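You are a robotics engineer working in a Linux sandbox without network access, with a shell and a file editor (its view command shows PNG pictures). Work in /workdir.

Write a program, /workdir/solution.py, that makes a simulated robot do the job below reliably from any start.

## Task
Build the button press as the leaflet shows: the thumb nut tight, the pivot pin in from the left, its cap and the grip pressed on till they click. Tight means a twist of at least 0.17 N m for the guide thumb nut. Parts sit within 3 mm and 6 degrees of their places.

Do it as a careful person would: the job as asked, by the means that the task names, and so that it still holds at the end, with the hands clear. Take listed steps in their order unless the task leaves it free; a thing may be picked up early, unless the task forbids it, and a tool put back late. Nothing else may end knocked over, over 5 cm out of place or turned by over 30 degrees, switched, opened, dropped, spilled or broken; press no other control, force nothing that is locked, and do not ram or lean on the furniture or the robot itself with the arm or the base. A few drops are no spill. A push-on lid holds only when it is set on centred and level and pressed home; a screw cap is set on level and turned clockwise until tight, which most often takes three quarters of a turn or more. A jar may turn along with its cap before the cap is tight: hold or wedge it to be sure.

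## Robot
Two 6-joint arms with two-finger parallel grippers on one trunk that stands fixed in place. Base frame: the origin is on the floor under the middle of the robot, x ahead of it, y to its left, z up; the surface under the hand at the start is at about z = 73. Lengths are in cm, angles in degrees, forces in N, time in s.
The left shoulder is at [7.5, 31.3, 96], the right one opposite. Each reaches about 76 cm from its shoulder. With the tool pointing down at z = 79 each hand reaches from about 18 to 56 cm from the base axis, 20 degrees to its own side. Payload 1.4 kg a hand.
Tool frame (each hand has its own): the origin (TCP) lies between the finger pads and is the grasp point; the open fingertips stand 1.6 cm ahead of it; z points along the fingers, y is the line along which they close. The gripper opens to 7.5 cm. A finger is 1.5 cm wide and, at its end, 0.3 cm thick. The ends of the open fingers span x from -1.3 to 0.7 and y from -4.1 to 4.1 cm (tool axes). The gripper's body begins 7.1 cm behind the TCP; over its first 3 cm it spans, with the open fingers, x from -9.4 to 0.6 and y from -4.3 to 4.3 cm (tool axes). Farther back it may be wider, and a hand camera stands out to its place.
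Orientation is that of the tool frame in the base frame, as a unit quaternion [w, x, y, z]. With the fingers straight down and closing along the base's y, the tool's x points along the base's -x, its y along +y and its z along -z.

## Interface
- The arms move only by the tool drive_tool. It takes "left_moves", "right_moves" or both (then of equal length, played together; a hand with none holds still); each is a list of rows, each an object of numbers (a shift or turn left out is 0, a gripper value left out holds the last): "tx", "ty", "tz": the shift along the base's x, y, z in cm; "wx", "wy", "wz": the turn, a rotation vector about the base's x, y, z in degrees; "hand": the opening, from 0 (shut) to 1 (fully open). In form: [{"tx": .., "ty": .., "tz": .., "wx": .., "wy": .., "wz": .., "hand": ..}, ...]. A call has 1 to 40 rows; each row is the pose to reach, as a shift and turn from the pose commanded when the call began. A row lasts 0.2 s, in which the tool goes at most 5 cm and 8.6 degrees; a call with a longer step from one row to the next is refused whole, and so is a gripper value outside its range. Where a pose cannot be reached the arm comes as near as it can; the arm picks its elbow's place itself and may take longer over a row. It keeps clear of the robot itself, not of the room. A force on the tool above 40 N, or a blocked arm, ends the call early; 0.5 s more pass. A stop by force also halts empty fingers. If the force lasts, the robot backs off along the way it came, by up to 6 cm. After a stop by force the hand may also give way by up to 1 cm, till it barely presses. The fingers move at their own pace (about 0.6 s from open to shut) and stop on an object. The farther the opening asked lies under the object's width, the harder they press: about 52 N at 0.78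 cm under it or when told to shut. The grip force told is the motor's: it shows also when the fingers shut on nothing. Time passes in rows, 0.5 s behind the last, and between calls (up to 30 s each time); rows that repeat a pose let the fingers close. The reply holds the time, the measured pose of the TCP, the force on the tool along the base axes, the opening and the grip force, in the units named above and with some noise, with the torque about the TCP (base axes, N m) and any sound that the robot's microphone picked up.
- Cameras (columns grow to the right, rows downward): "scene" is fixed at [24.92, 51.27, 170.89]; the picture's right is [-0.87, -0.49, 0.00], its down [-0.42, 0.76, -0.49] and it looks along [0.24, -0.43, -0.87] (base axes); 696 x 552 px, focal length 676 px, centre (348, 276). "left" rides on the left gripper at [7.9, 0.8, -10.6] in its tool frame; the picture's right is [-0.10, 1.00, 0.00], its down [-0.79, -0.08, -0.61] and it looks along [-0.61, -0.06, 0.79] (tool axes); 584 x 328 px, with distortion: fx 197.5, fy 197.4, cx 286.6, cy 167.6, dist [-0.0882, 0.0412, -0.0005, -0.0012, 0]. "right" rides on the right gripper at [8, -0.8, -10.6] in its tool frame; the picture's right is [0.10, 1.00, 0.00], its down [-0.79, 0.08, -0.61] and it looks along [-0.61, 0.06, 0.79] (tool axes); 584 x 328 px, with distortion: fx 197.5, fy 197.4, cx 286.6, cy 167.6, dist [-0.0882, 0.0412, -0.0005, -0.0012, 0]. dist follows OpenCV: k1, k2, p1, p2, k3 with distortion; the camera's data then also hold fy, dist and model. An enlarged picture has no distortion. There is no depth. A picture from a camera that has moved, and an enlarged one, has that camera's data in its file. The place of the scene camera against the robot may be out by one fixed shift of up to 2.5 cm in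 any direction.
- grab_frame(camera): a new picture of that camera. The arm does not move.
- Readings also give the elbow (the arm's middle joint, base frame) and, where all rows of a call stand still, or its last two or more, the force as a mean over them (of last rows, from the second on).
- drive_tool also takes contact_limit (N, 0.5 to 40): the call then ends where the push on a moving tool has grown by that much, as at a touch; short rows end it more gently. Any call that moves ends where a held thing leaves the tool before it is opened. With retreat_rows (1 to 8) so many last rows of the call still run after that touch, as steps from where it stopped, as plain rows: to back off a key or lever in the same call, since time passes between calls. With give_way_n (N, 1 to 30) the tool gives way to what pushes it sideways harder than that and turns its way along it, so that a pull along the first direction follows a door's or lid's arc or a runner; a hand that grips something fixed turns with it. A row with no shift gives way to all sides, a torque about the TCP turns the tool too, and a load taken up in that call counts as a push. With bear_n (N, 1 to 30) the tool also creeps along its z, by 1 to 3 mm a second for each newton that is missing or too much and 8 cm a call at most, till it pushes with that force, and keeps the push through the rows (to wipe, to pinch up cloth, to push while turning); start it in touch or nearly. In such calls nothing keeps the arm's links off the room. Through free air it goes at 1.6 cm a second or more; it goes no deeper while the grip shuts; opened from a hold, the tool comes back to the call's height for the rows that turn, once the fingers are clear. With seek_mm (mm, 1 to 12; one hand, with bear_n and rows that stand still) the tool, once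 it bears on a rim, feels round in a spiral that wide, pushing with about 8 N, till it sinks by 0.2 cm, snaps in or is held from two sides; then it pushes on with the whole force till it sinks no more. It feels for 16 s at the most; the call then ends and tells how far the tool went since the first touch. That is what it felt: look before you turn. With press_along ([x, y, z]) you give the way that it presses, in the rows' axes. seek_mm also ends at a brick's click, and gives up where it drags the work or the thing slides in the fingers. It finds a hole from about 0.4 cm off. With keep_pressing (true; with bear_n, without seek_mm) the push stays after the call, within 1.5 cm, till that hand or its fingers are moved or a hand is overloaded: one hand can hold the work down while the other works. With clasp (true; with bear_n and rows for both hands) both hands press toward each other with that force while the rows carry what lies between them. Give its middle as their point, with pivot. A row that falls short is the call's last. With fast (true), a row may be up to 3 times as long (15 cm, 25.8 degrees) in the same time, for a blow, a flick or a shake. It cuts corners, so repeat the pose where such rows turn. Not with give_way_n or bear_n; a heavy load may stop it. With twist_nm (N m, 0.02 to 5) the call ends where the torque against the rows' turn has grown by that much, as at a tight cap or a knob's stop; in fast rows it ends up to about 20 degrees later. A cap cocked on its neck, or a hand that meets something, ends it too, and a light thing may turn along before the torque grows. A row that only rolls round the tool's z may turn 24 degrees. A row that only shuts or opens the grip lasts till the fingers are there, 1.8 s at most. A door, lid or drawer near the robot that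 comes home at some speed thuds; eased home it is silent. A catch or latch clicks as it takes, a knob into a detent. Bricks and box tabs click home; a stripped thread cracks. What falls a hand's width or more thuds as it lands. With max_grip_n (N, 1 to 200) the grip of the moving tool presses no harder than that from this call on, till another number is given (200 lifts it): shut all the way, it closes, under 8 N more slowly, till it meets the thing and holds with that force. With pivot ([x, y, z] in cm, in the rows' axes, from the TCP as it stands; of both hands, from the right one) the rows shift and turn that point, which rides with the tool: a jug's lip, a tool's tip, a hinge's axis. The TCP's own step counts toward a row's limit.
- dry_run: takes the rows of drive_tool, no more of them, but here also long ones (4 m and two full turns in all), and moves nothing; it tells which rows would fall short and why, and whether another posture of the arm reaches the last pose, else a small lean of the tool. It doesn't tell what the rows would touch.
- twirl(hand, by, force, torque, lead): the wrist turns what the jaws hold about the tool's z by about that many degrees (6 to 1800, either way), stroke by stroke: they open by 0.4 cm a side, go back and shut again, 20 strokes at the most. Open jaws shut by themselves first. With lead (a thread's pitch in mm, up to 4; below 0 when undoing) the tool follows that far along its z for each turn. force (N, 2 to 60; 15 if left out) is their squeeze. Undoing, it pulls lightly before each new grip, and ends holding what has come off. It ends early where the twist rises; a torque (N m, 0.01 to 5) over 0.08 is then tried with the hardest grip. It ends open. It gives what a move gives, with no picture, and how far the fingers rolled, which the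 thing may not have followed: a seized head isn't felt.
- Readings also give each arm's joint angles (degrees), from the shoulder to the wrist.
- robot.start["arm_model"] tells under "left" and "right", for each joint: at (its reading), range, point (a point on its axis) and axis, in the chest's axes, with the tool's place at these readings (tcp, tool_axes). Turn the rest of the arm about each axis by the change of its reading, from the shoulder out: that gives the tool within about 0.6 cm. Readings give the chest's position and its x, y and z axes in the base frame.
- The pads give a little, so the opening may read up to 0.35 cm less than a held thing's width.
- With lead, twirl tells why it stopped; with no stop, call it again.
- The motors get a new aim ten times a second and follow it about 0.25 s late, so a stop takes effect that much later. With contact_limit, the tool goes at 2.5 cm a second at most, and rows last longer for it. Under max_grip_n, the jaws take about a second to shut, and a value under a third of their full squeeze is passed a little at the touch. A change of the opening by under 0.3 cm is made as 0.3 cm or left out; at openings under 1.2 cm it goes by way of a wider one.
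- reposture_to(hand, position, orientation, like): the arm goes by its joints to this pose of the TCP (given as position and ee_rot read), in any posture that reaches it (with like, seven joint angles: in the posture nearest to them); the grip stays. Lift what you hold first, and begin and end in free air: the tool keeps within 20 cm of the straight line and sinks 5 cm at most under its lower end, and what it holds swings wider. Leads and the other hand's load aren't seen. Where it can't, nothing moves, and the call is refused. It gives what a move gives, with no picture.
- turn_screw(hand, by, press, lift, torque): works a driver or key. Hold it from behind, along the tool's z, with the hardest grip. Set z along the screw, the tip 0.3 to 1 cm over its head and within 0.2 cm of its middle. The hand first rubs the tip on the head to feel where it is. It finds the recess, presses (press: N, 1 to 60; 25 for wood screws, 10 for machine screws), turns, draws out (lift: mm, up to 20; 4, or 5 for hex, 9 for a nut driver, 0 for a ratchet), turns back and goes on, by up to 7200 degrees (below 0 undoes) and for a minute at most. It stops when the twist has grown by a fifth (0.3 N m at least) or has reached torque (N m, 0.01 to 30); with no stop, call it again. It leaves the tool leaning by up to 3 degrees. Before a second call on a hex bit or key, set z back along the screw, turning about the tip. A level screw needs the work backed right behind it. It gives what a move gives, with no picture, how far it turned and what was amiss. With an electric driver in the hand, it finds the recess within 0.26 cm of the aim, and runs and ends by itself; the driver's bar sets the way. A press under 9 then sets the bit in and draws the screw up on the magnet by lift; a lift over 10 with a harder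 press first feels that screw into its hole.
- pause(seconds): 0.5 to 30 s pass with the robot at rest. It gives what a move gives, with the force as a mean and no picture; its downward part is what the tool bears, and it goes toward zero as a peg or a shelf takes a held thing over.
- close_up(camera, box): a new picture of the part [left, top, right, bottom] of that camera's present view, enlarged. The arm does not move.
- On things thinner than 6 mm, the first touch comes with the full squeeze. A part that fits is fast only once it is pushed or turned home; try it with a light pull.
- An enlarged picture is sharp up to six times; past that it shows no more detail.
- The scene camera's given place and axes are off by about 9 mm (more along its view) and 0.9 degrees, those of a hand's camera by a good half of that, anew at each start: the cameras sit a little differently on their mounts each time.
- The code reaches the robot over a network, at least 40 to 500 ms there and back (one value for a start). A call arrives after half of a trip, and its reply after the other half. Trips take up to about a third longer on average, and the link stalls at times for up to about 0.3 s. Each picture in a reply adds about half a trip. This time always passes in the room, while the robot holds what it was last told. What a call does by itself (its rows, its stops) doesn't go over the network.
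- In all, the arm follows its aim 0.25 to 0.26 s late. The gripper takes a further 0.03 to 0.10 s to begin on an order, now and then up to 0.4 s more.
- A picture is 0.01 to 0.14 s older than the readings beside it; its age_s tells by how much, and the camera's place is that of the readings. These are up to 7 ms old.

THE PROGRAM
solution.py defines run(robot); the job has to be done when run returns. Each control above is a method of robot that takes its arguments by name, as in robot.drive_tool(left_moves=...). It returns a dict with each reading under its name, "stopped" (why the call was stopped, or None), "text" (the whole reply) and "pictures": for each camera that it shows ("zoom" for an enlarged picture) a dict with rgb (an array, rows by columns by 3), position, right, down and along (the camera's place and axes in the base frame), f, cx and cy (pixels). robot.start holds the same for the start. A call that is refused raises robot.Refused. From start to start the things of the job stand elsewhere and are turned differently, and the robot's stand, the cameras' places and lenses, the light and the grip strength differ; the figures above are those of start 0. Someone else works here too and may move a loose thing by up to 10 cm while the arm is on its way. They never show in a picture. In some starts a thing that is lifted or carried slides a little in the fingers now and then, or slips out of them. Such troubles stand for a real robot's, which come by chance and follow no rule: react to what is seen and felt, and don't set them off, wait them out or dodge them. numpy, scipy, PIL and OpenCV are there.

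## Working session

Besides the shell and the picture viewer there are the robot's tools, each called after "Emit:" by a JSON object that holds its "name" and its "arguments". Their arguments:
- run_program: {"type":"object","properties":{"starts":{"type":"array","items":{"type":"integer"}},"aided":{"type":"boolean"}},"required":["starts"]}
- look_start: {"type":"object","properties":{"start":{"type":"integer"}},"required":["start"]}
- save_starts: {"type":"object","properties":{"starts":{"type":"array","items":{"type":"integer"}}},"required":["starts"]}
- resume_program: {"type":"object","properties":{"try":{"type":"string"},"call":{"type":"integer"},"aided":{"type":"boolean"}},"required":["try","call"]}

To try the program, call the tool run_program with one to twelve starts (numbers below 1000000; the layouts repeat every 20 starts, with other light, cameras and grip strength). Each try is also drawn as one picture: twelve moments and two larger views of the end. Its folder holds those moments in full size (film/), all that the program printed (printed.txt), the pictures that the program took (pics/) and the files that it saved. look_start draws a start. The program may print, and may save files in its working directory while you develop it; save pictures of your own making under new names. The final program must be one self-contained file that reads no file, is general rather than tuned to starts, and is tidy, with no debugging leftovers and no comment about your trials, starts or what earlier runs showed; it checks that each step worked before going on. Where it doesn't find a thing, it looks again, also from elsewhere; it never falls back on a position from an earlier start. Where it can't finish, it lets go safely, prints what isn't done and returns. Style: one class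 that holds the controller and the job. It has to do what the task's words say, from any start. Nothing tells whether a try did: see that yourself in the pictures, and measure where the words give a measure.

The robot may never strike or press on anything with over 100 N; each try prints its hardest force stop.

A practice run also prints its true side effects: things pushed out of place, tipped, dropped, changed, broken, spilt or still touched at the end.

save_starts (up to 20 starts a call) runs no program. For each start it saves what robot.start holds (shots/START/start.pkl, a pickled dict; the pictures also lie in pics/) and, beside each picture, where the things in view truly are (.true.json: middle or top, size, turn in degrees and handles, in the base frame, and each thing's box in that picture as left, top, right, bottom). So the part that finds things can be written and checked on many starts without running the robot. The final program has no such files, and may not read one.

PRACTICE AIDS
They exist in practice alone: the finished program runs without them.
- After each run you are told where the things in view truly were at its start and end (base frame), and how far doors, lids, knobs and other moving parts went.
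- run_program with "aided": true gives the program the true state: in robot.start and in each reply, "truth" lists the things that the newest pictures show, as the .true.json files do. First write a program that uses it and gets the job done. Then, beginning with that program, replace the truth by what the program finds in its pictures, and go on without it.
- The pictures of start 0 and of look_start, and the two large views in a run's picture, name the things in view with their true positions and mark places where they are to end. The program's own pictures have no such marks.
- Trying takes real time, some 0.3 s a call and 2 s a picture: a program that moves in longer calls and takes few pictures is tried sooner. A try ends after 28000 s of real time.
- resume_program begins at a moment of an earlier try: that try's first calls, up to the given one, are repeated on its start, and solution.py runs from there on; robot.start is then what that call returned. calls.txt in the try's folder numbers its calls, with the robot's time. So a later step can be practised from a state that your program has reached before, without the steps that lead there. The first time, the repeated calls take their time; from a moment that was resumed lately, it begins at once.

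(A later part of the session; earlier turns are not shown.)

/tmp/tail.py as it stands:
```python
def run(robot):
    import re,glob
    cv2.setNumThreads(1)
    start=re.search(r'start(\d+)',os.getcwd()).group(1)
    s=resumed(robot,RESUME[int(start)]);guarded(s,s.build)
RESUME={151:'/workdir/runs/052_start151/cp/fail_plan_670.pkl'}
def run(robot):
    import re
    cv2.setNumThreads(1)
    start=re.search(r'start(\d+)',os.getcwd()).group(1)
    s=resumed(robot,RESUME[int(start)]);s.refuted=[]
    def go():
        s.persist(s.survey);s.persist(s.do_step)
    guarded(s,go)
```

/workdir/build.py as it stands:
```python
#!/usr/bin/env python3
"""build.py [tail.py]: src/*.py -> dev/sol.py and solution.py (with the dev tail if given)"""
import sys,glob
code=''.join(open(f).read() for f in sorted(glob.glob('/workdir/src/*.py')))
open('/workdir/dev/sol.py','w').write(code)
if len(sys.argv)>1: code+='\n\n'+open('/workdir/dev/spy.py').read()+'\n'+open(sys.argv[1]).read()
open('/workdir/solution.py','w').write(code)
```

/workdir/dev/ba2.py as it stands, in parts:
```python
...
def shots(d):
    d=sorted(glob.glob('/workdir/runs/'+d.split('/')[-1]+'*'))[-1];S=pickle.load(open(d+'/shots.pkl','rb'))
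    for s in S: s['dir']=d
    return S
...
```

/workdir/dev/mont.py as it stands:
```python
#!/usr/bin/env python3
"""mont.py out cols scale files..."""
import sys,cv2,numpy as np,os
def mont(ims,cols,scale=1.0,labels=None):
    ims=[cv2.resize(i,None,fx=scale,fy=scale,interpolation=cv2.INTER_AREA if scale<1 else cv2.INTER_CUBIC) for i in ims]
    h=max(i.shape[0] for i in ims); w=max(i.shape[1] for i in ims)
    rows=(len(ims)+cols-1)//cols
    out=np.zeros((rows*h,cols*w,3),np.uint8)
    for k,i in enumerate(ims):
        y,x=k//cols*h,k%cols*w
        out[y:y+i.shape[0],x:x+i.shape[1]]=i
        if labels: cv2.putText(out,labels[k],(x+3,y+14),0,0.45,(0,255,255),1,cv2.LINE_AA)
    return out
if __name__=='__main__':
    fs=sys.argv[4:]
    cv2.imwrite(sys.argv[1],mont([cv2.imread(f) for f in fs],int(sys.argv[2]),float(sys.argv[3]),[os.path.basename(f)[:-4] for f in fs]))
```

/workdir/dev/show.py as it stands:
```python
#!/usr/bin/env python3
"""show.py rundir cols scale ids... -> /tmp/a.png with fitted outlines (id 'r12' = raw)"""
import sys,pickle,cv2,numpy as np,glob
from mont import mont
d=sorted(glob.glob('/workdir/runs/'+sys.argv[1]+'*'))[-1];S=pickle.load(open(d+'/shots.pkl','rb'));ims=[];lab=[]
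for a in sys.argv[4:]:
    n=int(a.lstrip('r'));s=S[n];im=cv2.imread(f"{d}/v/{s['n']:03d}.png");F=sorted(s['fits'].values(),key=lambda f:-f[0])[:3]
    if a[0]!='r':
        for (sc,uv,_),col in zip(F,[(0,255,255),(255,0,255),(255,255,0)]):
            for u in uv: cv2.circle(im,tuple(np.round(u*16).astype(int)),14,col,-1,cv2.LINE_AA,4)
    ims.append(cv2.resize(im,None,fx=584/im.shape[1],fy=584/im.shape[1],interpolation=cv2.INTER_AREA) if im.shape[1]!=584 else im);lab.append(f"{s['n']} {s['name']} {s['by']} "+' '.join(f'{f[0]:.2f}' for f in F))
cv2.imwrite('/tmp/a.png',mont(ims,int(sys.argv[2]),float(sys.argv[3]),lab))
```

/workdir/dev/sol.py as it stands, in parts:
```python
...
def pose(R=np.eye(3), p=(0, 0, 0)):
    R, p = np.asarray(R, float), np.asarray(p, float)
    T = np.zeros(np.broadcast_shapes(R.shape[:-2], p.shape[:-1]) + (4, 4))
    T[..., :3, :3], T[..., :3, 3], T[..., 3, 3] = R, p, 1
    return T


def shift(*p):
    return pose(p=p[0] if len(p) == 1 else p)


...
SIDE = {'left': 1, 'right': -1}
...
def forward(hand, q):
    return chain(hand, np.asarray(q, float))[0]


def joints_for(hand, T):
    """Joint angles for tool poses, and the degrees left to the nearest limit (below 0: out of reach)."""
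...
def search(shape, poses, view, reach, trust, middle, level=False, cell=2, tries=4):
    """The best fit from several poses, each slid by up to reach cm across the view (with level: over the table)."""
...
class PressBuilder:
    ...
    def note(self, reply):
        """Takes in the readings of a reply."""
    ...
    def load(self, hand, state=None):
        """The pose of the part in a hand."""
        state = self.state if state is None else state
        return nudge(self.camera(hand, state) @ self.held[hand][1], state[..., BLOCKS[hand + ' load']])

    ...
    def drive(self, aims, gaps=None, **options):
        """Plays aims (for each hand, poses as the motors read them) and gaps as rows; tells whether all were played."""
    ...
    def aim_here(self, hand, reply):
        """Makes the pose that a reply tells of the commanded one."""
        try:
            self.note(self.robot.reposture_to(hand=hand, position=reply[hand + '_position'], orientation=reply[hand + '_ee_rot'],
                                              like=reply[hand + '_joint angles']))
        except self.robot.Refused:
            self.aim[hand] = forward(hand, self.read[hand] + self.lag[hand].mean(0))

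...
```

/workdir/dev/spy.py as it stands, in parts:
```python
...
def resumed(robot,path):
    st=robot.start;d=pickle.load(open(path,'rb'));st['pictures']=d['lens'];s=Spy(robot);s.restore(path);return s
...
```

```bash
cd /workdir/dev; python show.py 055_start164 3 .8 574 576 578 579 580 581 582 585 587; python - <<'EOF'
import pickle,numpy as np
np.set_printoptions(precision=2,suppress=True,linewidth=170)
sh=pickle.load(open('/workdir/runs/055_start164/shots.pkl','rb'))
for v in sh[570:591:2]:
    t=v['truth']
    print(v['n'],v['call'],v['read']['left'].round(1),v['read']['right'].round(1),t['press frame']['centre'],t['press frame']['yaw'],t['press frame'].get('tilt'),t['pivot pin']['centre'],t['press lever']['centre'],t['press lever'].get('tilt'))
EOF
sed -n 1148,1160p /workdir/runs/055_start164/calls.txt | cut -c1-200
```

```text
570 1128 [-14.5  32.1 128.1 -66.  -51.1  88.1] [ 28.6  26.6  59.8  75.2   3.9 -49.1] [44.7, -8.8, 85.1] -84.0 0 [45.3, -0.4, 96.2] [38.1, -7.7, 95.7] 90
572 1130 [-14.5  32.1 128.1 -66.  -51.1  88.1] [ 28.6  26.4  60.   75.2   4.  -49.2] [44.7, -8.8, 85.1] -84.0 0 [45.3, -0.5, 96.2] [38.1, -7.7, 95.7] 90
574 1137 [-15.4  34.7 128.5 -70.4 -50.9  91.1] [ 28.6  26.5  59.9  75.2   4.  -49.2] [44.7, -8.8, 85.1] -84.0 0 [44.7, -1.3, 95.5] [38.1, -7.7, 95.7] 90
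576 1139 [-15.4  34.7 128.5 -70.4 -50.9  91.1] [ 28.6  26.5  59.9  75.2   4.  -49.2] [44.7, -8.8, 85.1] -84.0 0 [44.7, -1.3, 95.5] [38.1, -7.7, 95.7] 90
578 1146 [-15.3  34.8 128.  -69.7 -51.1  91.3] [ 28.7  26.6  59.8  75.2   3.9 -49.3] [44.7, -8.8, 85.1] -84.0 0 [44.8, -1.3, 95.5] [38.1, -7.7, 95.7] 90
580 1148 [-15.3  34.8 128.  -69.7 -51.1  91.3] [ 28.6  26.5  59.9  75.2   4.  -49.2] [44.7, -8.8, 85.1] -84.0 0 [44.8, -1.3, 95.5] [38.1, -7.7, 95.7] 90
582 1157 [-14.4  37.3 128.6 -71.9 -50.   92. ] [ 28.8  26.6  59.7  75.3   3.9 -49.3] [44.9, -8.6, 85.1] -85.0 0 [45.5, -0.5, 94.0] [38.2, -7.7, 95.7] 90
584 1159 [-14.4  37.3 128.6 -71.9 -50.   92. ] [ 28.7  26.6  59.6  75.4   4.  -49.2] [44.9, -8.6, 85.1] -85.0 0 [45.5, -0.5, 94.0] [38.2, -7.7, 95.7] 90
586 1161 [-14.4  37.3 128.6 -71.9 -50.   92. ] [ 28.7  26.6  59.7  75.4   4.  -49.2] [44.9, -8.6, 85.1] -85.0 0 [45.5, -0.5, 94.0] [38.2, -7.7, 95.7] 90
588 1168 [-15.2  36.5 126.2 -69.1 -51.7  91.2] [ 28.7  26.8  59.5  75.4   4.  -49.3] [44.9, -8.6, 85.1] -85.0 0 [45.4, -1.4, 94.9] [38.2, -7.7, 95.7] 90
590 1170 [-15.2  36.5 126.2 -69.1 -51.7  91.2] [ 28.7  26.6  59.6  75.4   4.  -49.2] [44.9, -8.6, 85.1] -85.0 0 [45.4, -1.4, 94.9] [38.2, -7.7, 95.7] 90
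1148 2078.3 s close_up
1149 2078.8 s close_up
1150 2080.1 s drive_tool
1151 2081.0 s drive_tool
1152 2081.8 s drive_tool
1153 2082.7 s drive_tool
1154 2083.6 s drive_tool
1155 2092.2 s drive_tool
1156 2093.5 s drive_tool
1157 2093.7 s close_up
1158 2094.1 s close_up
1159 2094.5 s close_up
1160 2094.9 s close_up
```

View /tmp/a.png

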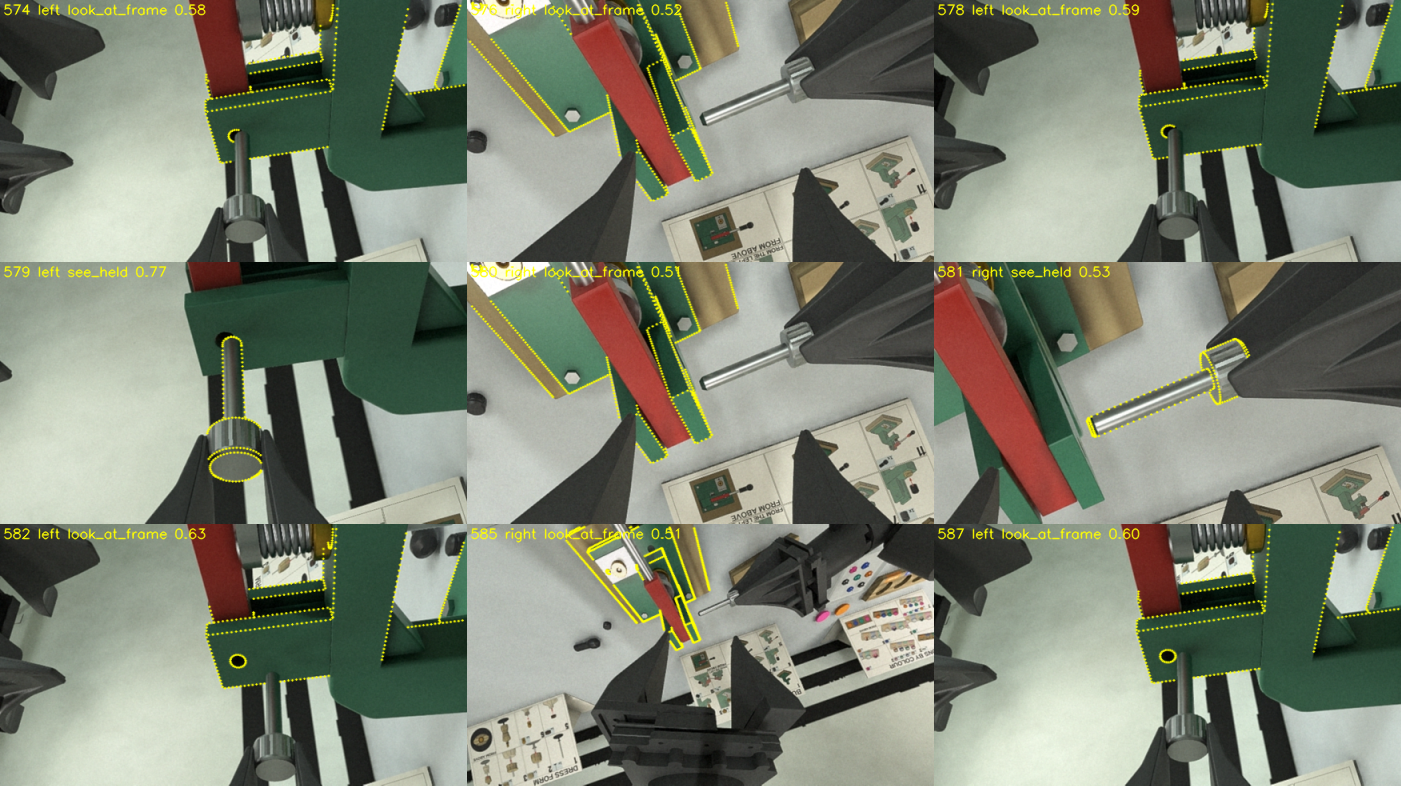

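```bash
cd /workdir; grep "#1155 rub_in\|#1176 rub_in\|#1179 lower" runs/055_start164/log.txt; grep -h " rub_in \[" runs/05[25]*/log.txt | python -c "
import sys,re,numpy as np
d=[]
for l in sys.stdin:
    v=[float(x) for x in re.search(r'\[(.*?)\]',l).group(1).split()]; d.append(np.hypot(*v[:2]))
print(len(d),np.percentile(d,[50,75,90,95,98,100]).round(2))"; grep " rub_in \[" runs/05[25]*/log.txt | python -c "
import sys,re,numpy as np
for l in sys.stdin:
    v=[float(x) for x in re.search(r'\[(.*?)\]',l).group(1).split()]
    if np.hypot(*v[:2])>.22: print(l.strip()[5:190])"
```

```text
   #1155 rub_in [0.01 0.61 5.55] -> [0.13 1.   5.06 1.44 0.13 3.13] lag [-1.8 -0.3  0.5 -2.5] [-0.   2.5  1.4 -1.9]
   #1176 rub_in [0.04 1.09 5.46] -> [ 0.05 -0.01  4.95  0.76 -0.08  1.93] lag [-1.6 -0.2  0.5 -2.5] [-0.2  2.5  1.4 -2.5]
   #1179 lower [0.11 0.21 4.29] -> [0.12 0.22 3.6  0.78 0.22 1.6 ] lag [-1.6 -0.2  0.5 -2.5] [-0.2  2.5  1.4 -2.5]
190 [0.09 0.18 0.28 1.07 1.54 4.12]
052_start124/log.txt:   #282 rub_in [ 0.11 -0.2   1.54] -> [ 0.29 -0.12  0.33  0.3  -1.46 -0.19] lag [-0.4 -1.   0.  -1. ] [0.7 0.3 1.1 0.4]
052_start142/log.txt:   #228 rub_in [ 0.14 -0.24  1.22] -> [-0.03 -0.15  1.2   0.08  0.09  0.15] lag [-0.4 -1.2 -0.1 -0.4] [0.5 0.8 0.5 0.8]
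052_start142/log.txt:   #249 rub_in [ 0.26 -0.1   1.15] -> [ 0.09 -0.24  1.16 -1.25  0.06 -0.12] lag [-0.4 -1.5  0.1 -0.5] [0.5 0.8 0.8 0.9]
052_start142/log.txt:   #321 rub_in [ 0.1  -0.21  1.82] -> [ 0.22 -0.09  1.36 -0.41 -0.62  0.19] lag [-0.2 -0.8 -0.9 -0.5] [0.6 0.9 0.6 0.5]
052_start145/log.txt:   #1521 rub_in [ 0.14 -0.19  3.53] -> [-0.22  0.38  1.35  2.34  0.85 -0.63] lag [-1.  -0.8  0.1 -0.8] [0.3 1.  1.1 0.2]
052_start147/log.txt:   #937 rub_in [ 0.27 -0.15  1.51] -> [ 0.07 -0.04  0.65 -0.05  0.86  0.17] lag [-0.9 -1.5  0.3 -0.6] [0.2 0.3 1.6 0. ]
052_start154/log.txt:   #924 rub_in [ 0.11 -0.53  5.16] -> [-0.01  0.07  4.41 -0.32 -0.06 -0.59] lag [-0.7 -0.8  0.3 -0.2] [0.1 0.1 1.2 2. ]
052_start157/log.txt:   #140 rub_in [-0.27 -0.13  1.27] -> [ 0.28 -0.01  0.54  0.1   0.16  0.04] lag [-0.3 -1.  -0.5 -0.4] [0.4 0.9 0.7 0.6]
055_start145/log.txt:   #209 rub_in [-0.08 -0.23  1.  ] -> [-0.13  0.13  0.91 -0.29  0.33  0.13] lag [-0.3 -1.5 -0.4 -0.2] [0.4 0.6 0.6 0.7]
055_start160/log.txt:   #220 rub_in [ 0.95 -0.41  2.31] -> [ 0.85 -1.13  1.29 -3.93  0.69 -0.65] lag [-2.4 -2.   1.4 -2.5] [-0.8  0.2  2.5 -1.3]
055_start160/log.txt:   #243 rub_in [ 1.22 -0.75  2.49] -> [ 0.95 -0.89  1.32 -3.71  0.17 -0.62] lag [-2.4 -2.1  2.5 -2.5] [-1.2  0.2  2.5 -2.5]
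055_start160/log.txt:   #303 rub_in [ 1.32 -0.88  2.66] -> [ 0.88 -0.95  1.26 -3.23  0.38 -0.78] lag [-2.5 -2.   2.5 -2.5] [-1.8  0.2  2.5 -2.5]
055_start160/log.txt:   #333 rub_in [ 1.32 -0.95  2.37] -> [ 0.48 -0.88  1.1  -3.01  0.66 -0.45] lag [-2.5 -2.   2.5 -2.5] [-1.7  0.2  2.5 -2.5]
055_start160/log.txt:   #379 rub_in [ 1.33 -0.9   2.69] -> [ 0.69 -0.94  1.1  -2.99  0.66 -0.83] lag [-2.5 -1.9  2.5 -2.5] [-1.7  0.3  2.5 -2.5]
055_start160/log.txt:   #395 rub_in [ 1.24 -0.88  2.58] -> [ 0.61 -0.94  1.17 -2.71  0.84 -0.47] lag [-2.5 -2.   2.5 -2.5] [-1.7  0.2  2.5 -2.5]
055_start160/log.txt:   #761 rub_in [0.24 0.14 3.39] -> [ 0.29  0.07  2.94  0.8  -0.21  0.05] lag [ 0.2 -2.  -0.1  1. ] [1.2 0.3 2.5 1.9]
055_start161/log.txt:   #372 rub_in [ 0.07 -0.21  2.59] -> [ 0.05 -0.23  2.23 -1.05  0.15  0.06] lag [-0.4 -1.9  1.9 -2.5] [ 0.5  0.4  2.5 -2.5]
055_start161/log.txt:   #402 rub_in [-0.09 -0.27  2.56] -> [ 0.13 -0.03  1.87 -0.33 -0.91  0.4 ] lag [-0.4 -1.8  2.2 -2.5] [ 0.5  0.7  2.5 -2.5]
055_start163/log.txt:   #956 rub_in [0.01 0.22 1.41] -> [0.04 0.27 1.06 0.46 0.07 1.1 ] lag [-0.5 -1.2  0.1 -1. ] [0.4 0.5 1.5 0.2]
055_start164/log.txt:   #490 rub_in [ 4.11 -0.28  5.19] -> [ 4.25 -0.34  5.38 -0.94 -5.7  -2.25] lag [-0.   0.1 -0.3 -2.5] [ 2.5  2.5  0.7 -0.5]
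055_start164/log.txt:   #851 rub_in [0.13 0.22 3.28] -> [-0.16 -0.08  2.02  0.5   1.05 -0.21] lag [-1.1 -1.7  0.7 -2.2] [ 0.1  0.4  2.3 -0.5]
055_start164/log.txt:   #1155 rub_in [0.01 0.61 5.55] -> [0.13 1.   5.06 1.44 0.13 3.13] lag [-1.8 -0.3  0.5 -2.5] [-0.   2.5  1.4 -1.9]
055_start164/log.txt:   #1176 rub_in [0.04 1.09 5.46] -> [ 0.05 -0.01  4.95  0.76 -0.08  1.93] lag [-1.6 -0.2  0.5 -2.5] [-0.2  2.5  1.4 -2.5]
055_start164/log.txt:   #1297 rub_in [ 0.72 -0.29  5.53] -> [ 0.9  -0.31  4.84  0.57 -1.76  2.51] lag [-2.1 -0.7 -0.1 -2.5] [-0.5  1.9  2.   0.2]
055_start164/log.txt:   #1317 rub_in [1.3  0.13 5.62] -> [ 0.76  0.74  4.76  1.31 -1.3   1.95] lag [-2.2 -0.2  0.2 -2.5] [-0.6  2.3  2.3 -0.5]
055_start164/log.txt:   #1358 rub_in [1.51 0.04 5.76] -> [ 1.1   0.59  4.78  0.81 -1.49  2.4 ] lag [-2.4  0.1  0.7 -2.5] [-0.6  2.4  2.3 -2.3]
055_start164/log.txt:   #1378 rub_in [ 1.52 -0.07  5.81] -> [ 1.73  0.36  4.84  0.91 -1.55  2.72] lag [-2.2  0.4  0.9 -2.5] [-0.6  2.5  2.4 -2.5]
055_start166/log.txt:   #342 rub_in [0.22 0.11 2.32] -> [-0.11 -0.18  1.42 -0.52  0.12  0.27] lag [-0.5 -0.4 -0.8 -0.4] [0.4 1.1 0.2 0.7]
055_start171/log.txt:   #257 rub_in [-0.22  0.25  1.59] -> [-0.32  0.26  1.06  0.72  0.15  0.39] lag [-0.4 -1.3  0.2  0. ] [0.5 0.8 0.8 0.5]
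055_start171/log.txt:   #390 rub_in [-0.22  0.02  1.14] -> [-0.02  0.1   1.02 -0.29  0.66  0.38] lag [-0.4 -1.5 -0.1 -0.2] [0.5 1.1 0.8 0.8]
055_start172/log.txt:   #321 rub_in [-0.23  0.24  2.96] -> [-0.12  0.29  2.68  0.23  0.62 -0.04] lag [-0.2 -0.2 -0.3 -2.5] [ 1.3  2.5  1.1 -0.1]
055_start173/log.txt:   #511 rub_in [0.09 0.21 2.1 ] -> [ 0.72 -0.3   0.88 -0.83 -1.23 -0.5 ] lag [-0.8 -1.2  0.2 -1.6] [ 0.6  0.8  1.8 -0.5]
055_start176/log.txt:   #308 rub_in [ 0.23 -0.1   2.47] -> [ 0.21  0.07  1.54  0.13 -0.76 -0.48] lag [-0.5 -0.6 -0.6 -0.6] [0.7 0.9 0.7 0.3]
055_start176/log.txt:   #867 rub_in [0.17 0.14 5.29] -> [ 0.18  0.13  4.69  0.52  0.01 -0.01] lag [-0.4 -0.4 -0.4 -1.4] [ 0.5  1.   0.9 -0.4]
```

```bash
cd /workdir; grep -n -A45 -m1 "STEP die" runs/055_start160/log.txt | grep -v "frame ok" | cut -c1-200; python - <<'EOF'
import pickle,numpy as np
np.set_printoptions(precision=2,suppress=True,linewidth=170)
sh=pickle.load(open('/workdir/runs/055_start160/shots.pkl','rb'))
for v in sh:
    if 190<v['call']<250 and v['by']=='see_held': print(v['n'],v['call'],v['name'],v['read']['left'].round(1),v['read']['right'].round(1),list(v['held']))
EOF
```

```text
121:[#189 t=342 real=516 cpu=65] STEP die
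122-[#189 t=342 real=516 cpu=65] plan die left 40 w 2.4 skew 0 cost 1.9 None
123-   v108 die loose 0.70 [-0.18 -0.09  0.17]
124-   settle in 3
125-   v109 die loose 0.71 [ 0.06 -0.08  0.05]
126-   settle in 3
127-   v110 left held True 0.77 [-0.3  -0.01 -0.03] [0.11 0.47 0.04]
128-[#203 t=373 real=530 cpu=66] take left die True gap 2.23 [-28.  57.  72.  55.  36. -80.]
130-   v112 left held None 0.00 [ 0. -0. -0.] [-0.   -0.01  0.  ]
131-   settle in 4
133-   v114 left held None 0.00 [ 0.01  0.   -0.  ] [ 0.    0.   -0.01]
134-   settle in 4
135-   #220 rub_in [ 0.95 -0.41  2.31] -> [ 0.85 -1.13  1.29 -3.93  0.69 -0.65] lag [-2.4 -2.   1.4 -2.5] [-0.8  0.2  2.5 -1.3]
137-   v116 left held True 0.79 [ 0.01 -0.01  0.  ] [-0.3   0.01 -0.02]
138-   settle in 4
140-   v118 left held None 0.00 [0.   0.   0.01] [ 0. -0. -0.]
141-   settle in 4
143-   v120 left held None 0.00 [0. 0. 0.] [ 0.01 -0.   -0.  ]
144-   settle in 4
145-   #243 rub_in [ 1.22 -0.75  2.49] -> [ 0.95 -0.89  1.32 -3.71  0.17 -0.62] lag [-2.4 -2.1  2.5 -2.5] [-1.2  0.2  2.5 -2.5]
147-   v122 left held True 0.77 [ 0.01 -0.    0.  ] [-0.1   0.02 -0.01]
148-   settle in 4
150-   v124 left held None 0.00 [0. 0. 0.] [0. 0. 0.]
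151-   settle in 4
153-   v126 left held None 0.00 [0.   0.   0.01] [ 0.   -0.01  0.  ]
154-   settle in 4
156-   v128 left held None 0.00 [0.01 0.01 0.01] [ 0.   -0.01 -0.  ]
157-   settle in 4
158-   #273 lean_in [ 1.23 -0.82  2.57] -> [ 0.45 -0.59  1.24 -2.43  0.93 -0.13] lag [-2.5 -2.   2.5 -2.5] [-1.6  0.2  2.5 -2.5]
160-   v130 left held True 0.77 [ 0.02 -0.    0.01] [-0.11 -0.02 -0.01]
161-   settle in 4
163-   v132 left held True 0.77 [0. 0. 0.] [0.03 0.02 0.  ]
164-   settle in 4
166-   v134 left held None 0.00 [0.   0.   0.01] [ 0.   -0.01  0.  ]
110 203 left [-27.7  56.7  71.5  55.6  36.7 -79.4] [-54.8 -54.1 133.3  16.3   1.9  -2.9] ['left']
112 207 left [ -59.5   53.3   71.8   44.4   33.1 -105.1] [-54.8 -54.1 133.1  16.4   1.8  -2.8] ['left']
114 214 left [ -60.8   51.9   75.5   40.8   34.7 -104.6] [-54.8 -54.1 133.1  16.3   2.   -2.8] ['left']
116 223 left [ -62.6   54.4   69.6   45.4   34.8 -103. ] [-54.9 -54.1 133.   16.4   2.   -2.8] ['left']
118 230 left [ -61.2   52.2   75.3   41.1   35.1 -104. ] [-54.9 -54.1 133.   16.5   2.   -2.8] ['left']
120 237 left [ -60.8   52.3   74.4   42.4   34.6 -104.1] [-55.  -54.1 133.   16.5   2.1  -2.8] ['left']
122 246 left [ -62.4   54.6   70.6   43.8   34.9 -103.2] [-54.9 -54.2 132.9  16.5   2.1  -2.8] ['left']
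```

```bash
cd /workdir; cp solution.py /tmp/sol_055.py; cat > solution.py <<'EOF'
import cv2,numpy as np
def run(robot):
    print(robot.start['text'])
    for c in ('scene','left'):
        r=robot.grab_frame(camera=c);cv2.imwrite(f'p_{c}.png',np.asarray(r['pictures'][c]['rgb'])[...,::-1])
    r=robot.pause(seconds=.5);print(r['text'])
    r=robot.dry_run(left_moves=[dict(tx=0)]);print(r['text'])
    r=robot.dry_run(left_moves=[dict(tx=-1,ty=-1,tz=-1)]);print(r['text'])
EOF
sed -n 228,240p runs/055_start160/calls.txt
```

```text
228 426.1 s drive_tool
229 426.5 s close_up
230 427.2 s close_up
231 429.1 s drive_tool
232 430.2 s drive_tool
233 431.3 s drive_tool
234 432.4 s drive_tool
235 433.5 s drive_tool
236 433.9 s close_up
237 434.6 s close_up
238 436.5 s drive_tool
239 437.7 s drive_tool
240 438.8 s drive_tool
```

Emit:
{"name": "resume_program", "arguments": {"try": "055_start160", "call": 235, "aided": true}}

```text
start 160: the program ran to its end; ended at 437 s after 5 calls; force stops 0; side effects: press die is still touched; picture: runs/056_start160/film.png
truly, at the start (base frame, cm): press frame middle [53.7, 4.1, 85.1], turned -170.0 degrees; lower die middle [50.7, 23.6, 76.4], turned -101.0 degrees; guide bush middle [65.9, 26.4, 74.8], turned -135.0 degrees; return spring middle [32.4, 13.0, 74.2], turned -112.0 degrees; press ram middle [35.1, 36.2, 78.0], turned 2.0 degrees; press lever middle [40.7, -22.8, 74.0], turned -1.0 degrees; pivot pin middle [51.8, 29.0, 77.0], turned -101.0 degrees; edge guide middle [58.5, -18.9, 74.1], turned -127.0 degrees; pivot cap middle [46.7, -23.6, 73.8], turned -147.0 degrees; lever grip middle [43.1, -39.2, 74.4], turned 68.0 degrees; guide thumb nut middle [49.5, -29.1, 73.9], turned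 0.0 degrees; torn waist middle [39.0, -71.0, 74.7], turned -90.0 degrees; die block middle [51.8, 29.0, 74.6], turned -101.0 degrees; new waist middle [50.0, -71.0, 74.7], turned -90.0 degrees
truly, at the end (base frame, cm): press frame middle [47.7, -7.6, 85.1], turned -87.0 degrees; lower die middle [43.5, -7.2, 81.5], turned -154.0 degrees; guide bush middle [65.9, 26.4, 74.8], turned -135.0 degrees; return spring middle [32.4, 13.0, 74.2], turned -112.0 degrees; press ram middle [35.1, 36.2, 78.0], turned 2.0 degrees; press lever middle [50.1, -50.5, 74.0], turned 130.0 degrees; pivot pin middle [52.5, 28.3, 77.0], turned -96.0 degrees; edge guide middle [37.5, -30.0, 74.1], turned -80.0 degrees; pivot cap middle [46.7, -23.6, 73.8], turned -147.0 degrees; lever grip middle [43.1, -39.2, 74.4], turned 68.0 degrees; guide thumb nut middle [49.5, -29.1, 73.9], turned 0.0 degrees; die block middle [52.5, 28.3, 74.6], turned -97.0 degrees
t: 433.5
left_position: [42.29, -7.9, 84.33]
left_ee_rot: [-0.024, 0.939, 0.152, 0.308]
left_ft_force: [-0.9, 1.2, -0.3]
left_torque: [0.04, -0.01, -0.02]
left_finger_gap: 2.23
left_gripper_force: 52.3
left_joint angles: [60.5, 52.2, 0.0, 74.2, 42.4, 124.4, -104.5]
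left_elbow: [17.31, 10.1, 112.2]
right_position: [22.16, -51.62, 115.51]
right_ee_rot: [0.611, 0.346, 0.653, -0.285]
right_ft_force: [0.3, 0.7, -0.8]
right_torque: [-0.02, -0.06, -0.02]
right_finger_gap: 7.46
right_gripper_force: 0.1
right_joint angles: [-54.9, -54.1, 0.0, 133.0, 16.4, 88.0, 2.8]
right_elbow: [-5.2, -14.11, 111.51]
left joints allow a turn about the tool's z of: [10.0, -230.0]
chest position: [0.0, 0.01, 95.99]
chest axes: [[1.0, 0.0, 0.0], [0.0, 1.0, 0.0], [0.0, 0.0, 1.0]]
stops so far: 1
t: 436.1
left_position: [42.29, -7.91, 84.34]
left_ee_rot: [-0.024, 0.939, 0.152, 0.308]
left_ft_force: [-0.1, 0.8, -0.3]
left_mean force: [-0.6, 1.15, -0.91]
left_torque: [-0.02, -0.03, 0.0]
left_finger_gap: 2.23
left_gripper_force: 51.9
left_joint angles: [60.5, 52.2, 0.0, 74.2, 42.4, 124.4, -104.5]
left_elbow: [17.31, 10.1, 112.2]
right_position: [22.16, -51.61, 115.51]
right_ee_rot: [0.611, 0.346, 0.653, -0.285]
right_ft_force: [0.7, 0.1, -0.9]
right_mean force: [0.58, 0.03, -0.16]
right_torque: [-0.04, -0.01, -0.01]
right_finger_gap: 7.46
right_gripper_force: 0.1
right_joint angles: [-54.9, -54.1, 0.0, 133.0, 16.4, 88.0, 2.8]
right_elbow: [-5.2, -14.11, 111.51]
chest position: [0.0, 0.01, 95.99]
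chest axes: [[1.0, 0.0, 0.0], [0.0, 1.0, 0.0], [0.0, 0.0, 1.0]]
stops so far: 1
every row is in reach
every row is in reach
```

```bash
cd /workdir; cat > /tmp/t_probe.py <<'EOF'
def run(robot):
    cv2.setNumThreads(1);s=resumed(robot,'/workdir/runs/055_start160/cp/home.pkl');h='left'
    r=s.note(s.robot.pause(seconds=.5))
    s.aim_here(h,r);s.aim[h]=forward(h,joints_for(h,pose(Rotation.from_quat(np.roll(r['left_ee_rot'],-1)).as_matrix(),r['left_position']))[0])
    q0=joints_for(h,s.aim[h])[0];print('start',q0,q0-s.read[h])
    def go(q,tag):
        T=forward(h,q);s.drive({h:np.array([T]*5)});r=s.note(s.robot.pause(seconds=.5));print(tag,q.round(0),'lead',(q-s.read[h]).round(2),'F',r['left_mean force'],r['left_torque'],r['left_joint angles'][2])
    up=joints_for(h,shift(-1,3,3)@forward(h,q0))[0]
    go(up,'up')
    for j,ds in ((5,(10,20,30,0)),(4,(-10,-20,-30,0)),(0,(5,10,20,0)),(3,(-10,-20,0))):
        for d in ds:
            q=up.copy();q[j]+=d;go(q,f'J{j+1} {d}')
EOF
python build.py /tmp/t_probe.py
```

```text
(no output)
```

Emit:
{"name": "resume_program", "arguments": {"try": "055_start160", "call": 235, "aided": true}}

```text
start 160: the program ran to its end; ended at 492 s after 34 calls; force stops 1, the hardest at 40 N; side effects: press die is still touched; picture: runs/057_start160/film.png
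truly, at the start (base frame, cm): press frame middle [53.7, 4.1, 85.1], turned -170.0 degrees; lower die middle [50.7, 23.6, 76.4], turned -101.0 degrees; guide bush middle [65.9, 26.4, 74.8], turned -135.0 degrees; return spring middle [32.4, 13.0, 74.2], turned -112.0 degrees; press ram middle [35.1, 36.2, 78.0], turned 2.0 degrees; press lever middle [40.7, -22.8, 74.0], turned -1.0 degrees; pivot pin middle [51.8, 29.0, 77.0], turned -101.0 degrees; edge guide middle [58.5, -18.9, 74.1], turned -127.0 degrees; pivot cap middle [46.7, -23.6, 73.8], turned -147.0 degrees; lever grip middle [43.1, -39.2, 74.4], turned 68.0 degrees; guide thumb nut middle [49.5, -29.1, 73.9], turned 0.0 degrees; torn waist middle [39.0, -71.0, 74.7], turned -90.0 degrees; die block middle [51.8, 29.0, 74.6], turned -101.0 degrees; new waist middle [50.0, -71.0, 74.7], turned -90.0 degrees
truly, at the end (base frame, cm): press frame middle [49.6, -4.8, 85.1], turned -104.0 degrees; lower die middle [43.4, -5.1, 84.9], turned -155.0 degrees; guide bush middle [65.9, 26.4, 74.8], turned -135.0 degrees; return spring middle [32.4, 13.0, 74.2], turned -112.0 degrees; press ram middle [35.1, 36.2, 78.0], turned 2.0 degrees; press lever middle [50.1, -50.5, 74.0], turned 130.0 degrees; pivot pin middle [52.5, 28.3, 77.0], turned -96.0 degrees; edge guide middle [37.5, -30.0, 74.1], turned -80.0 degrees; pivot cap middle [46.7, -23.6, 73.8], turned -147.0 degrees; lever grip middle [43.1, -39.2, 74.4], turned 68.0 degrees; guide thumb nut middle [49.5, -29.1, 73.9], turned 0.0 degrees; die block middle [52.5, 28.3, 74.6], turned -97.0 degrees
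start [ -60.49   52.17   74.26   42.34   34.42 -104.61] [ 0.01  0.03 -0.04 -0.17  0.05 -0.07]
up [ -60.   42.   85.   41.   34. -106.] lead [ 0.26 -1.6   0.71 -0.92 -0.05 -0.56] F [1.17, -2.97, -1.17] [0.01, 0.0, 0.02] 0.0
J6 10 [-60.  42.  85.  41.  34. -96.] lead [ 0.18 -1.47  0.45 -0.47  0.05  0.28] F [0.58, -1.63, -1.33] [0.06, -0.01, -0.04] 0.0
J6 20 [-60.  42.  85.  41.  34. -86.] lead [ 0.13 -1.35  0.09 -0.3   0.12  0.66] F [1.34, -2.89, -1.45] [0.01, 0.01, -0.02] 0.0
J6 30 [-60.  42.  85.  41.  34. -76.] lead [ 0.17 -1.32 -0.03 -0.12  0.05  0.33] F [0.49, -1.54, -1.43] [0.04, 0.03, 0.0] 0.0
J6 0 [ -60.   42.   85.   41.   34. -106.] lead [ 0.13 -1.26 -0.06 -0.1   0.24 -0.33] F [0.16, -0.84, -1.6] [-0.04, 0.02, 0.0] 0.0
J5 -10 [ -60.   42.   85.   41.   24. -106.] lead [ 0.17 -1.16 -0.06 -0.11 -0.35 -0.28] F [0.84, -1.12, -1.22] [-0.01, 0.0, 0.02] 0.0
J5 -20 [ -60.   42.   85.   41.   14. -106.] lead [ 0.15 -1.1  -0.15 -0.21 -0.33 -0.14] F [0.33, -1.32, -1.19] [0.0, -0.03, 0.0] 0.0
J5 -30 [ -60.   42.   85.   41.    4. -106.] lead [ 0.08 -1.05 -0.22 -0.   -0.19 -0.05] F [0.03, -0.79, -1.32] [0.02, -0.05, -0.02] 0.0
J5 0 [ -60.   42.   85.   41.   34. -106.] lead [ 0.13 -0.99 -0.01 -0.31  0.95 -0.2 ] F [1.19, -2.58, -1.33] [0.02, 0.02, -0.01] 0.0
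J1 5 [ -55.   42.   85.   41.   34. -106.] lead [ 2.84 -0.95 -0.35 -1.45  3.91  0.45] F [-7.15, -4.77, -1.36] [0.08, -0.27, -0.15] 0.0
J1 10 [ -50.   42.   85.   41.   34. -106.] lead [ 2.36 -0.76 -1.1  -6.27  5.38  0.57] F [-9.1, -1.55, -0.41] [0.01, -0.28, -0.35] 0.0
J1 20 [ -40.   42.   85.   41.   34. -106.] lead [ 7.47 -0.31 -1.65 -8.17  6.29  0.62] F [-1.09, 1.35, -0.36] [0.0, 0.09, -0.02] 0.0
J1 0 [ -60.   42.   85.   41.   34. -106.] lead [-0.33 -0.19  0.05  2.36 -0.08  0.  ] F [-0.26, 0.54, -0.23] [-0.01, 0.05, 0.02] 0.0
J4 -10 [ -60.   42.   85.   31.   34. -106.] lead [-0.37 -0.21  0.14  2.17 -0.21 -0.04] F [-1.07, 1.69, -0.31] [0.04, 0.03, 0.01] 0.0
J4 -20 [ -60.   42.   85.   21.   34. -106.] lead [-0.44 -0.24  0.25  2.46 -0.17  0.38] F [-1.16, 2.02, -0.23] [0.0, 0.03, 0.03] 0.0
J4 0 [ -60.   42.   85.   41.   34. -106.] lead [-0.35 -0.19  0.    3.53 -0.41  0.52] F [0.13, 0.2, -0.26] [0.0, 0.01, -0.01] 0.0
```

```bash
cd /workdir; for r in 160 161 172 173 171 145 163; do echo == $r; grep "  ! " runs/055_start$r/log.txt | grep -v "heard: snap\|torque grew" | cut -c1-170; done; grep -B8 -A6 "arm was blocked" runs/055_start160/log.txt | cut -c1-200 | head -40
```

```text
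== 160
   ! #123 drive_tool stopped in row 7 (left hand): the arm was blocked; the commanded pose is now the measured one ['stopped in row 7 (left hand): the arm was blocked; th
   ! #1318 drive_tool stopped in row 4 (left hand): the held thing left the tool; the commanded pose is now the measured one ['stopped in row 4 (left hand): the held thin
== 161
   ! #111 drive_tool stopped in row 7 (right hand): the arm was blocked; the commanded pose is now the measured one ['stopped in row 7 (right hand): the arm was blocked; 
== 172
== 173
   ! #247 drive_tool stopped in row 9 (right hand): the arm was blocked; the commanded pose is now the measured one ['stopped in row 9 (right hand): the arm was blocked; 
   ! #335 drive_tool stopped in row 3 (left hand): the arm was blocked; the commanded pose is now the measured one ['the left forearm leant on something, up to 10 N', 'st
   ! #340 drive_tool None ['the left forearm leant on something, up to 17 N']
== 171
== 145
== 163
   v71 spring loose 0.64 [-0.  0.  0.]
   v72 cap loose 0.74 [ 0.    0.   -0.01]
   v73 guide loose 0.65 [-0.08  0.25 -0.12]
[#115 t=212 real=378 cpu=48] survey 11 pics; sought [] errors {'grip': 2.0, 'bush': 1.7, 'nut': 1.9, 'cap': 1.7, 'lever': 2.6, 'guide': 1.7} frame [  53.06    2.81 -171.7 ] ([53.7, 4.1], -170.0, 0)
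[#115 t=212 real=378 cpu=48] haul from [  53.06    2.81 -171.7 ] ([53.7, 4.1], -170.0, 0) to [ 47.29  -7.87 -85.47] 23
[#115 t=212 real=379 cpu=49]   grasp left [ 0.   0.2 15.8] tilt 30.0 spin 180.0 23 to [ 47.29  -7.87 -85.47] effort 0.83
   v74 left frame ok 0.60 [ 0.03 -0.09 -0.02 -0.01 -0.01  0.08]
   drag True off [ 0.9  0.7 -0.7 -1.7  2.3 -2.3] lead [ 0.1 -5.6 -2.1 -8.9  0.6  4.1] F [ 2.  1. 14.] [0.2 0.  1.1] gap 4.06
   ! #123 drive_tool stopped in row 7 (left hand): the arm was blocked; the commanded pose is now the measured one ['stopped in row 7 (left hand): the arm was blocked; the commanded pose is now the me
   drag False off [ 3.3  1.4 -2.1 -2.5  8.3 -5.7] lead [ 0.1  0.1  0.2 -0.2 -0.   0. ] F [ 0.  0. 14.] [-0.   0.3  1. ] gap 3.96
[#126 t=245 real=395 cpu=49] hauled [  47.21    0.97 -124.25] ([47.9, 2.3], -123.0, 0)
   v75 scene frame ok 0.67 [-0.1  -0.25  0.02 -0.08  0.03  0.42]
   v77 ram loose 0.81 [-0.11  0.17  0.01]
   v78 grip loose 0.76 [0.06 0.11 0.03]
   v79 bush loose 0.84 [-0.08  0.23  0.02]
```

```bash
cd /workdir; cat > /tmp/t_probe.py <<'EOF'
def run(robot):
    cv2.setNumThreads(1);s=resumed(robot,'/workdir/runs/055_start160/cp/home.pkl');h='left'
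    r=s.note(s.robot.pause(seconds=.5))
    for h in SIDE:
        s.aim[h]=forward(h,s.read[h]);s.aim_here(h,r)
    h='right';q=s.read[h]+[5,5,-5,0,0,0]
    s.drive({h:np.array([forward(h,q)]*5)});print('right lead',(q-s.read[h]).round(2))
    for k in range(3):
        r=s.note(s.robot.drive_tool(left_moves=[dict(tz=-i*.7) for i in range(1,9)],contact_limit=3));print(r['stopped'],r['t'],r['left_position'],'right lead',(q-s.read['right']).round(2))
        t=r['t'];s.aim_here('left',r);r=s.note(s.robot.pause(seconds=.5));print('  synced',r['t']-t,r['left_position'],r['left_mean force'])
        s.note(s.robot.drive_tool(left_moves=[dict(tz=1)]*3))
    r=s.note(s.robot.drive_tool(right_moves=[dict(tz=0)]*3));print('right lead',(q-s.read['right']).round(2))
EOF
python build.py /tmp/t_probe.py; grep -B14 -A12 "#335 drive" runs/055_start173/log.txt | cut -c1-200
```

```text
[#322 t=579 real=933 cpu=179] hauled [ 47.33 -10.43 -85.27] ([48.1, -10.5], -86.0, 0)
   v193 scene frame ok 0.70 [ 0.25  0.12 -0.01 -0.    0.02 -0.41]
   v195 block loose 0.85 [ 0.    0.03 -0.  ]
   v196 die loose 0.82 [-0.    0.03 -0.02]
   v197 pin loose 0.67 [ 0.    0.03 -0.  ]
   v198 grip loose 0.75 [-0.01  0.04 -0.04]
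   v199 nut loose 0.81 [-0.01  0.04  0.01]
   v200 lever loose 0.86 [-0.02  0.05  0.05]
   v201 guide loose 0.70 [-0.01  0.04  0.03]
[#332 t=584 real=949 cpu=183] survey 9 pics; sought [] errors {'ram': 1.8, 'bush': 1.9, 'spring': 1.6} frame [ 47.45 -10.68 -85.68] ([48.1, -10.5], -86.0, 0)
[#332 t=584 real=949 cpu=183] CHECKPOINT home call 332
[#332 t=584 real=949 cpu=183] STEP die
[#332 t=584 real=950 cpu=183] plan die left 35 w 2.4 skew 0 cost 3.7 None
   v202 die loose 0.85 [-0.7  -0.17 -0.3 ]
   ! #335 drive_tool stopped in row 3 (left hand): the arm was blocked; the commanded pose is now the measured one ['the left forearm leant on something, up to 10 N', 'stopped in row 3 (left hand): th
   settle in 3
   v203 die loose 0.85 [0.17 0.23 0.05]
   ! #340 drive_tool None ['the left forearm leant on something, up to 17 N']
   v204 left held True 0.82 [0.23 0.03 0.01] [-0.15  0.02 -0.11]
[#344 t=612 real=964 cpu=184] take left die True gap 2.24 [ -41.   49.   91.   29.   33. -112.]
   v205 left frame ok 0.68 [-0.01 -0.05  0.06  0.   -0.01  0.06]
   v206 left held None 0.00 [ 0.  0. -0.] [ 0. -0.  0.]
   settle in 4
   v207 left frame ok 0.68 [-0.04 -0.04  0.01 -0.    0.    0.1 ]
   v208 left held None 0.00 [0.   0.01 0.01] [ 0.   -0.01 -0.  ]
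   settle in 4
   v209 left frame ok 0.69 [ 0.02  0.    0.01  0.   -0.   -0.02]
```

Emit:
{"name": "resume_program", "arguments": {"try": "055_start160", "call": 235, "aided": true}}

```text
start 160: the program ran to its end; ended at 458 s after 17 calls; force stops 0; side effects: press die is still touched; picture: runs/058_start160/film.png
truly, at the start (base frame, cm): press frame middle [53.7, 4.1, 85.1], turned -170.0 degrees; lower die middle [50.7, 23.6, 76.4], turned -101.0 degrees; guide bush middle [65.9, 26.4, 74.8], turned -135.0 degrees; return spring middle [32.4, 13.0, 74.2], turned -112.0 degrees; press ram middle [35.1, 36.2, 78.0], turned 2.0 degrees; press lever middle [40.7, -22.8, 74.0], turned -1.0 degrees; pivot pin middle [51.8, 29.0, 77.0], turned -101.0 degrees; edge guide middle [58.5, -18.9, 74.1], turned -127.0 degrees; pivot cap middle [46.7, -23.6, 73.8], turned -147.0 degrees; lever grip middle [43.1, -39.2, 74.4], turned 68.0 degrees; guide thumb nut middle [49.5, -29.1, 73.9], turned 0.0 degrees; torn waist middle [39.0, -71.0, 74.7], turned -90.0 degrees; die block middle [51.8, 29.0, 74.6], turned -101.0 degrees; new waist middle [50.0, -71.0, 74.7], turned -90.0 degrees
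truly, at the end (base frame, cm): press frame middle [47.7, -7.6, 85.1], turned -87.0 degrees; lower die middle [43.5, -7.1, 80.1], turned -154.0 degrees; guide bush middle [65.9, 26.4, 74.8], turned -135.0 degrees; return spring middle [32.4, 13.0, 74.2], turned -112.0 degrees; press ram middle [35.1, 36.2, 78.0], turned 2.0 degrees; press lever middle [50.1, -50.5, 74.0], turned 130.0 degrees; pivot pin middle [52.5, 28.3, 77.0], turned -96.0 degrees; edge guide middle [37.5, -30.0, 74.1], turned -80.0 degrees; pivot cap middle [46.7, -23.6, 73.8], turned -147.0 degrees; lever grip middle [43.1, -39.2, 74.4], turned 68.0 degrees; guide thumb nut middle [49.5, -29.1, 73.9], turned 0.0 degrees; die block middle [52.5, 28.3, 74.6], turned -97.0 degrees
right lead [-0.18  0.18 -0.84  0.08  0.63  0.03]
stopped in row 5 (left hand): the force on the tool changed by as much as was asked; the commanded pose now lies on the row's line, as far along as the tool got 441.2 [42.32, -8.0, 82.84] right lead [-0.08  0.37 -0.77 -0.07  0.64 -0.01]
  synced 2.5 [42.32, -8.01, 82.85] [0.18, -0.12, 0.22]
stopped in row 3 (left hand): the force on the tool changed by as much as was asked; the commanded pose now lies on the row's line, as far along as the tool got 447.0 [42.37, -8.07, 82.87] right lead [ 0.09  0.37 -0.75 -0.1   0.47 -0.03]
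  synced 2.5 [42.37, -8.07, 82.86] [0.1, -0.09, 0.0]
stopped in row 2 (left hand): the force on the tool changed by as much as was asked; the commanded pose now lies on the row's line, as far along as the tool got 452.4 [42.29, -8.0, 82.85] right lead [ 0.29  0.33 -0.63 -0.21  0.34  0.03]
  synced 2.5 [42.3, -7.99, 82.87] [0.27, 0.38, -0.08]
right lead [ 0.29  0.32 -0.61 -0.23  0.34  0.03]
```

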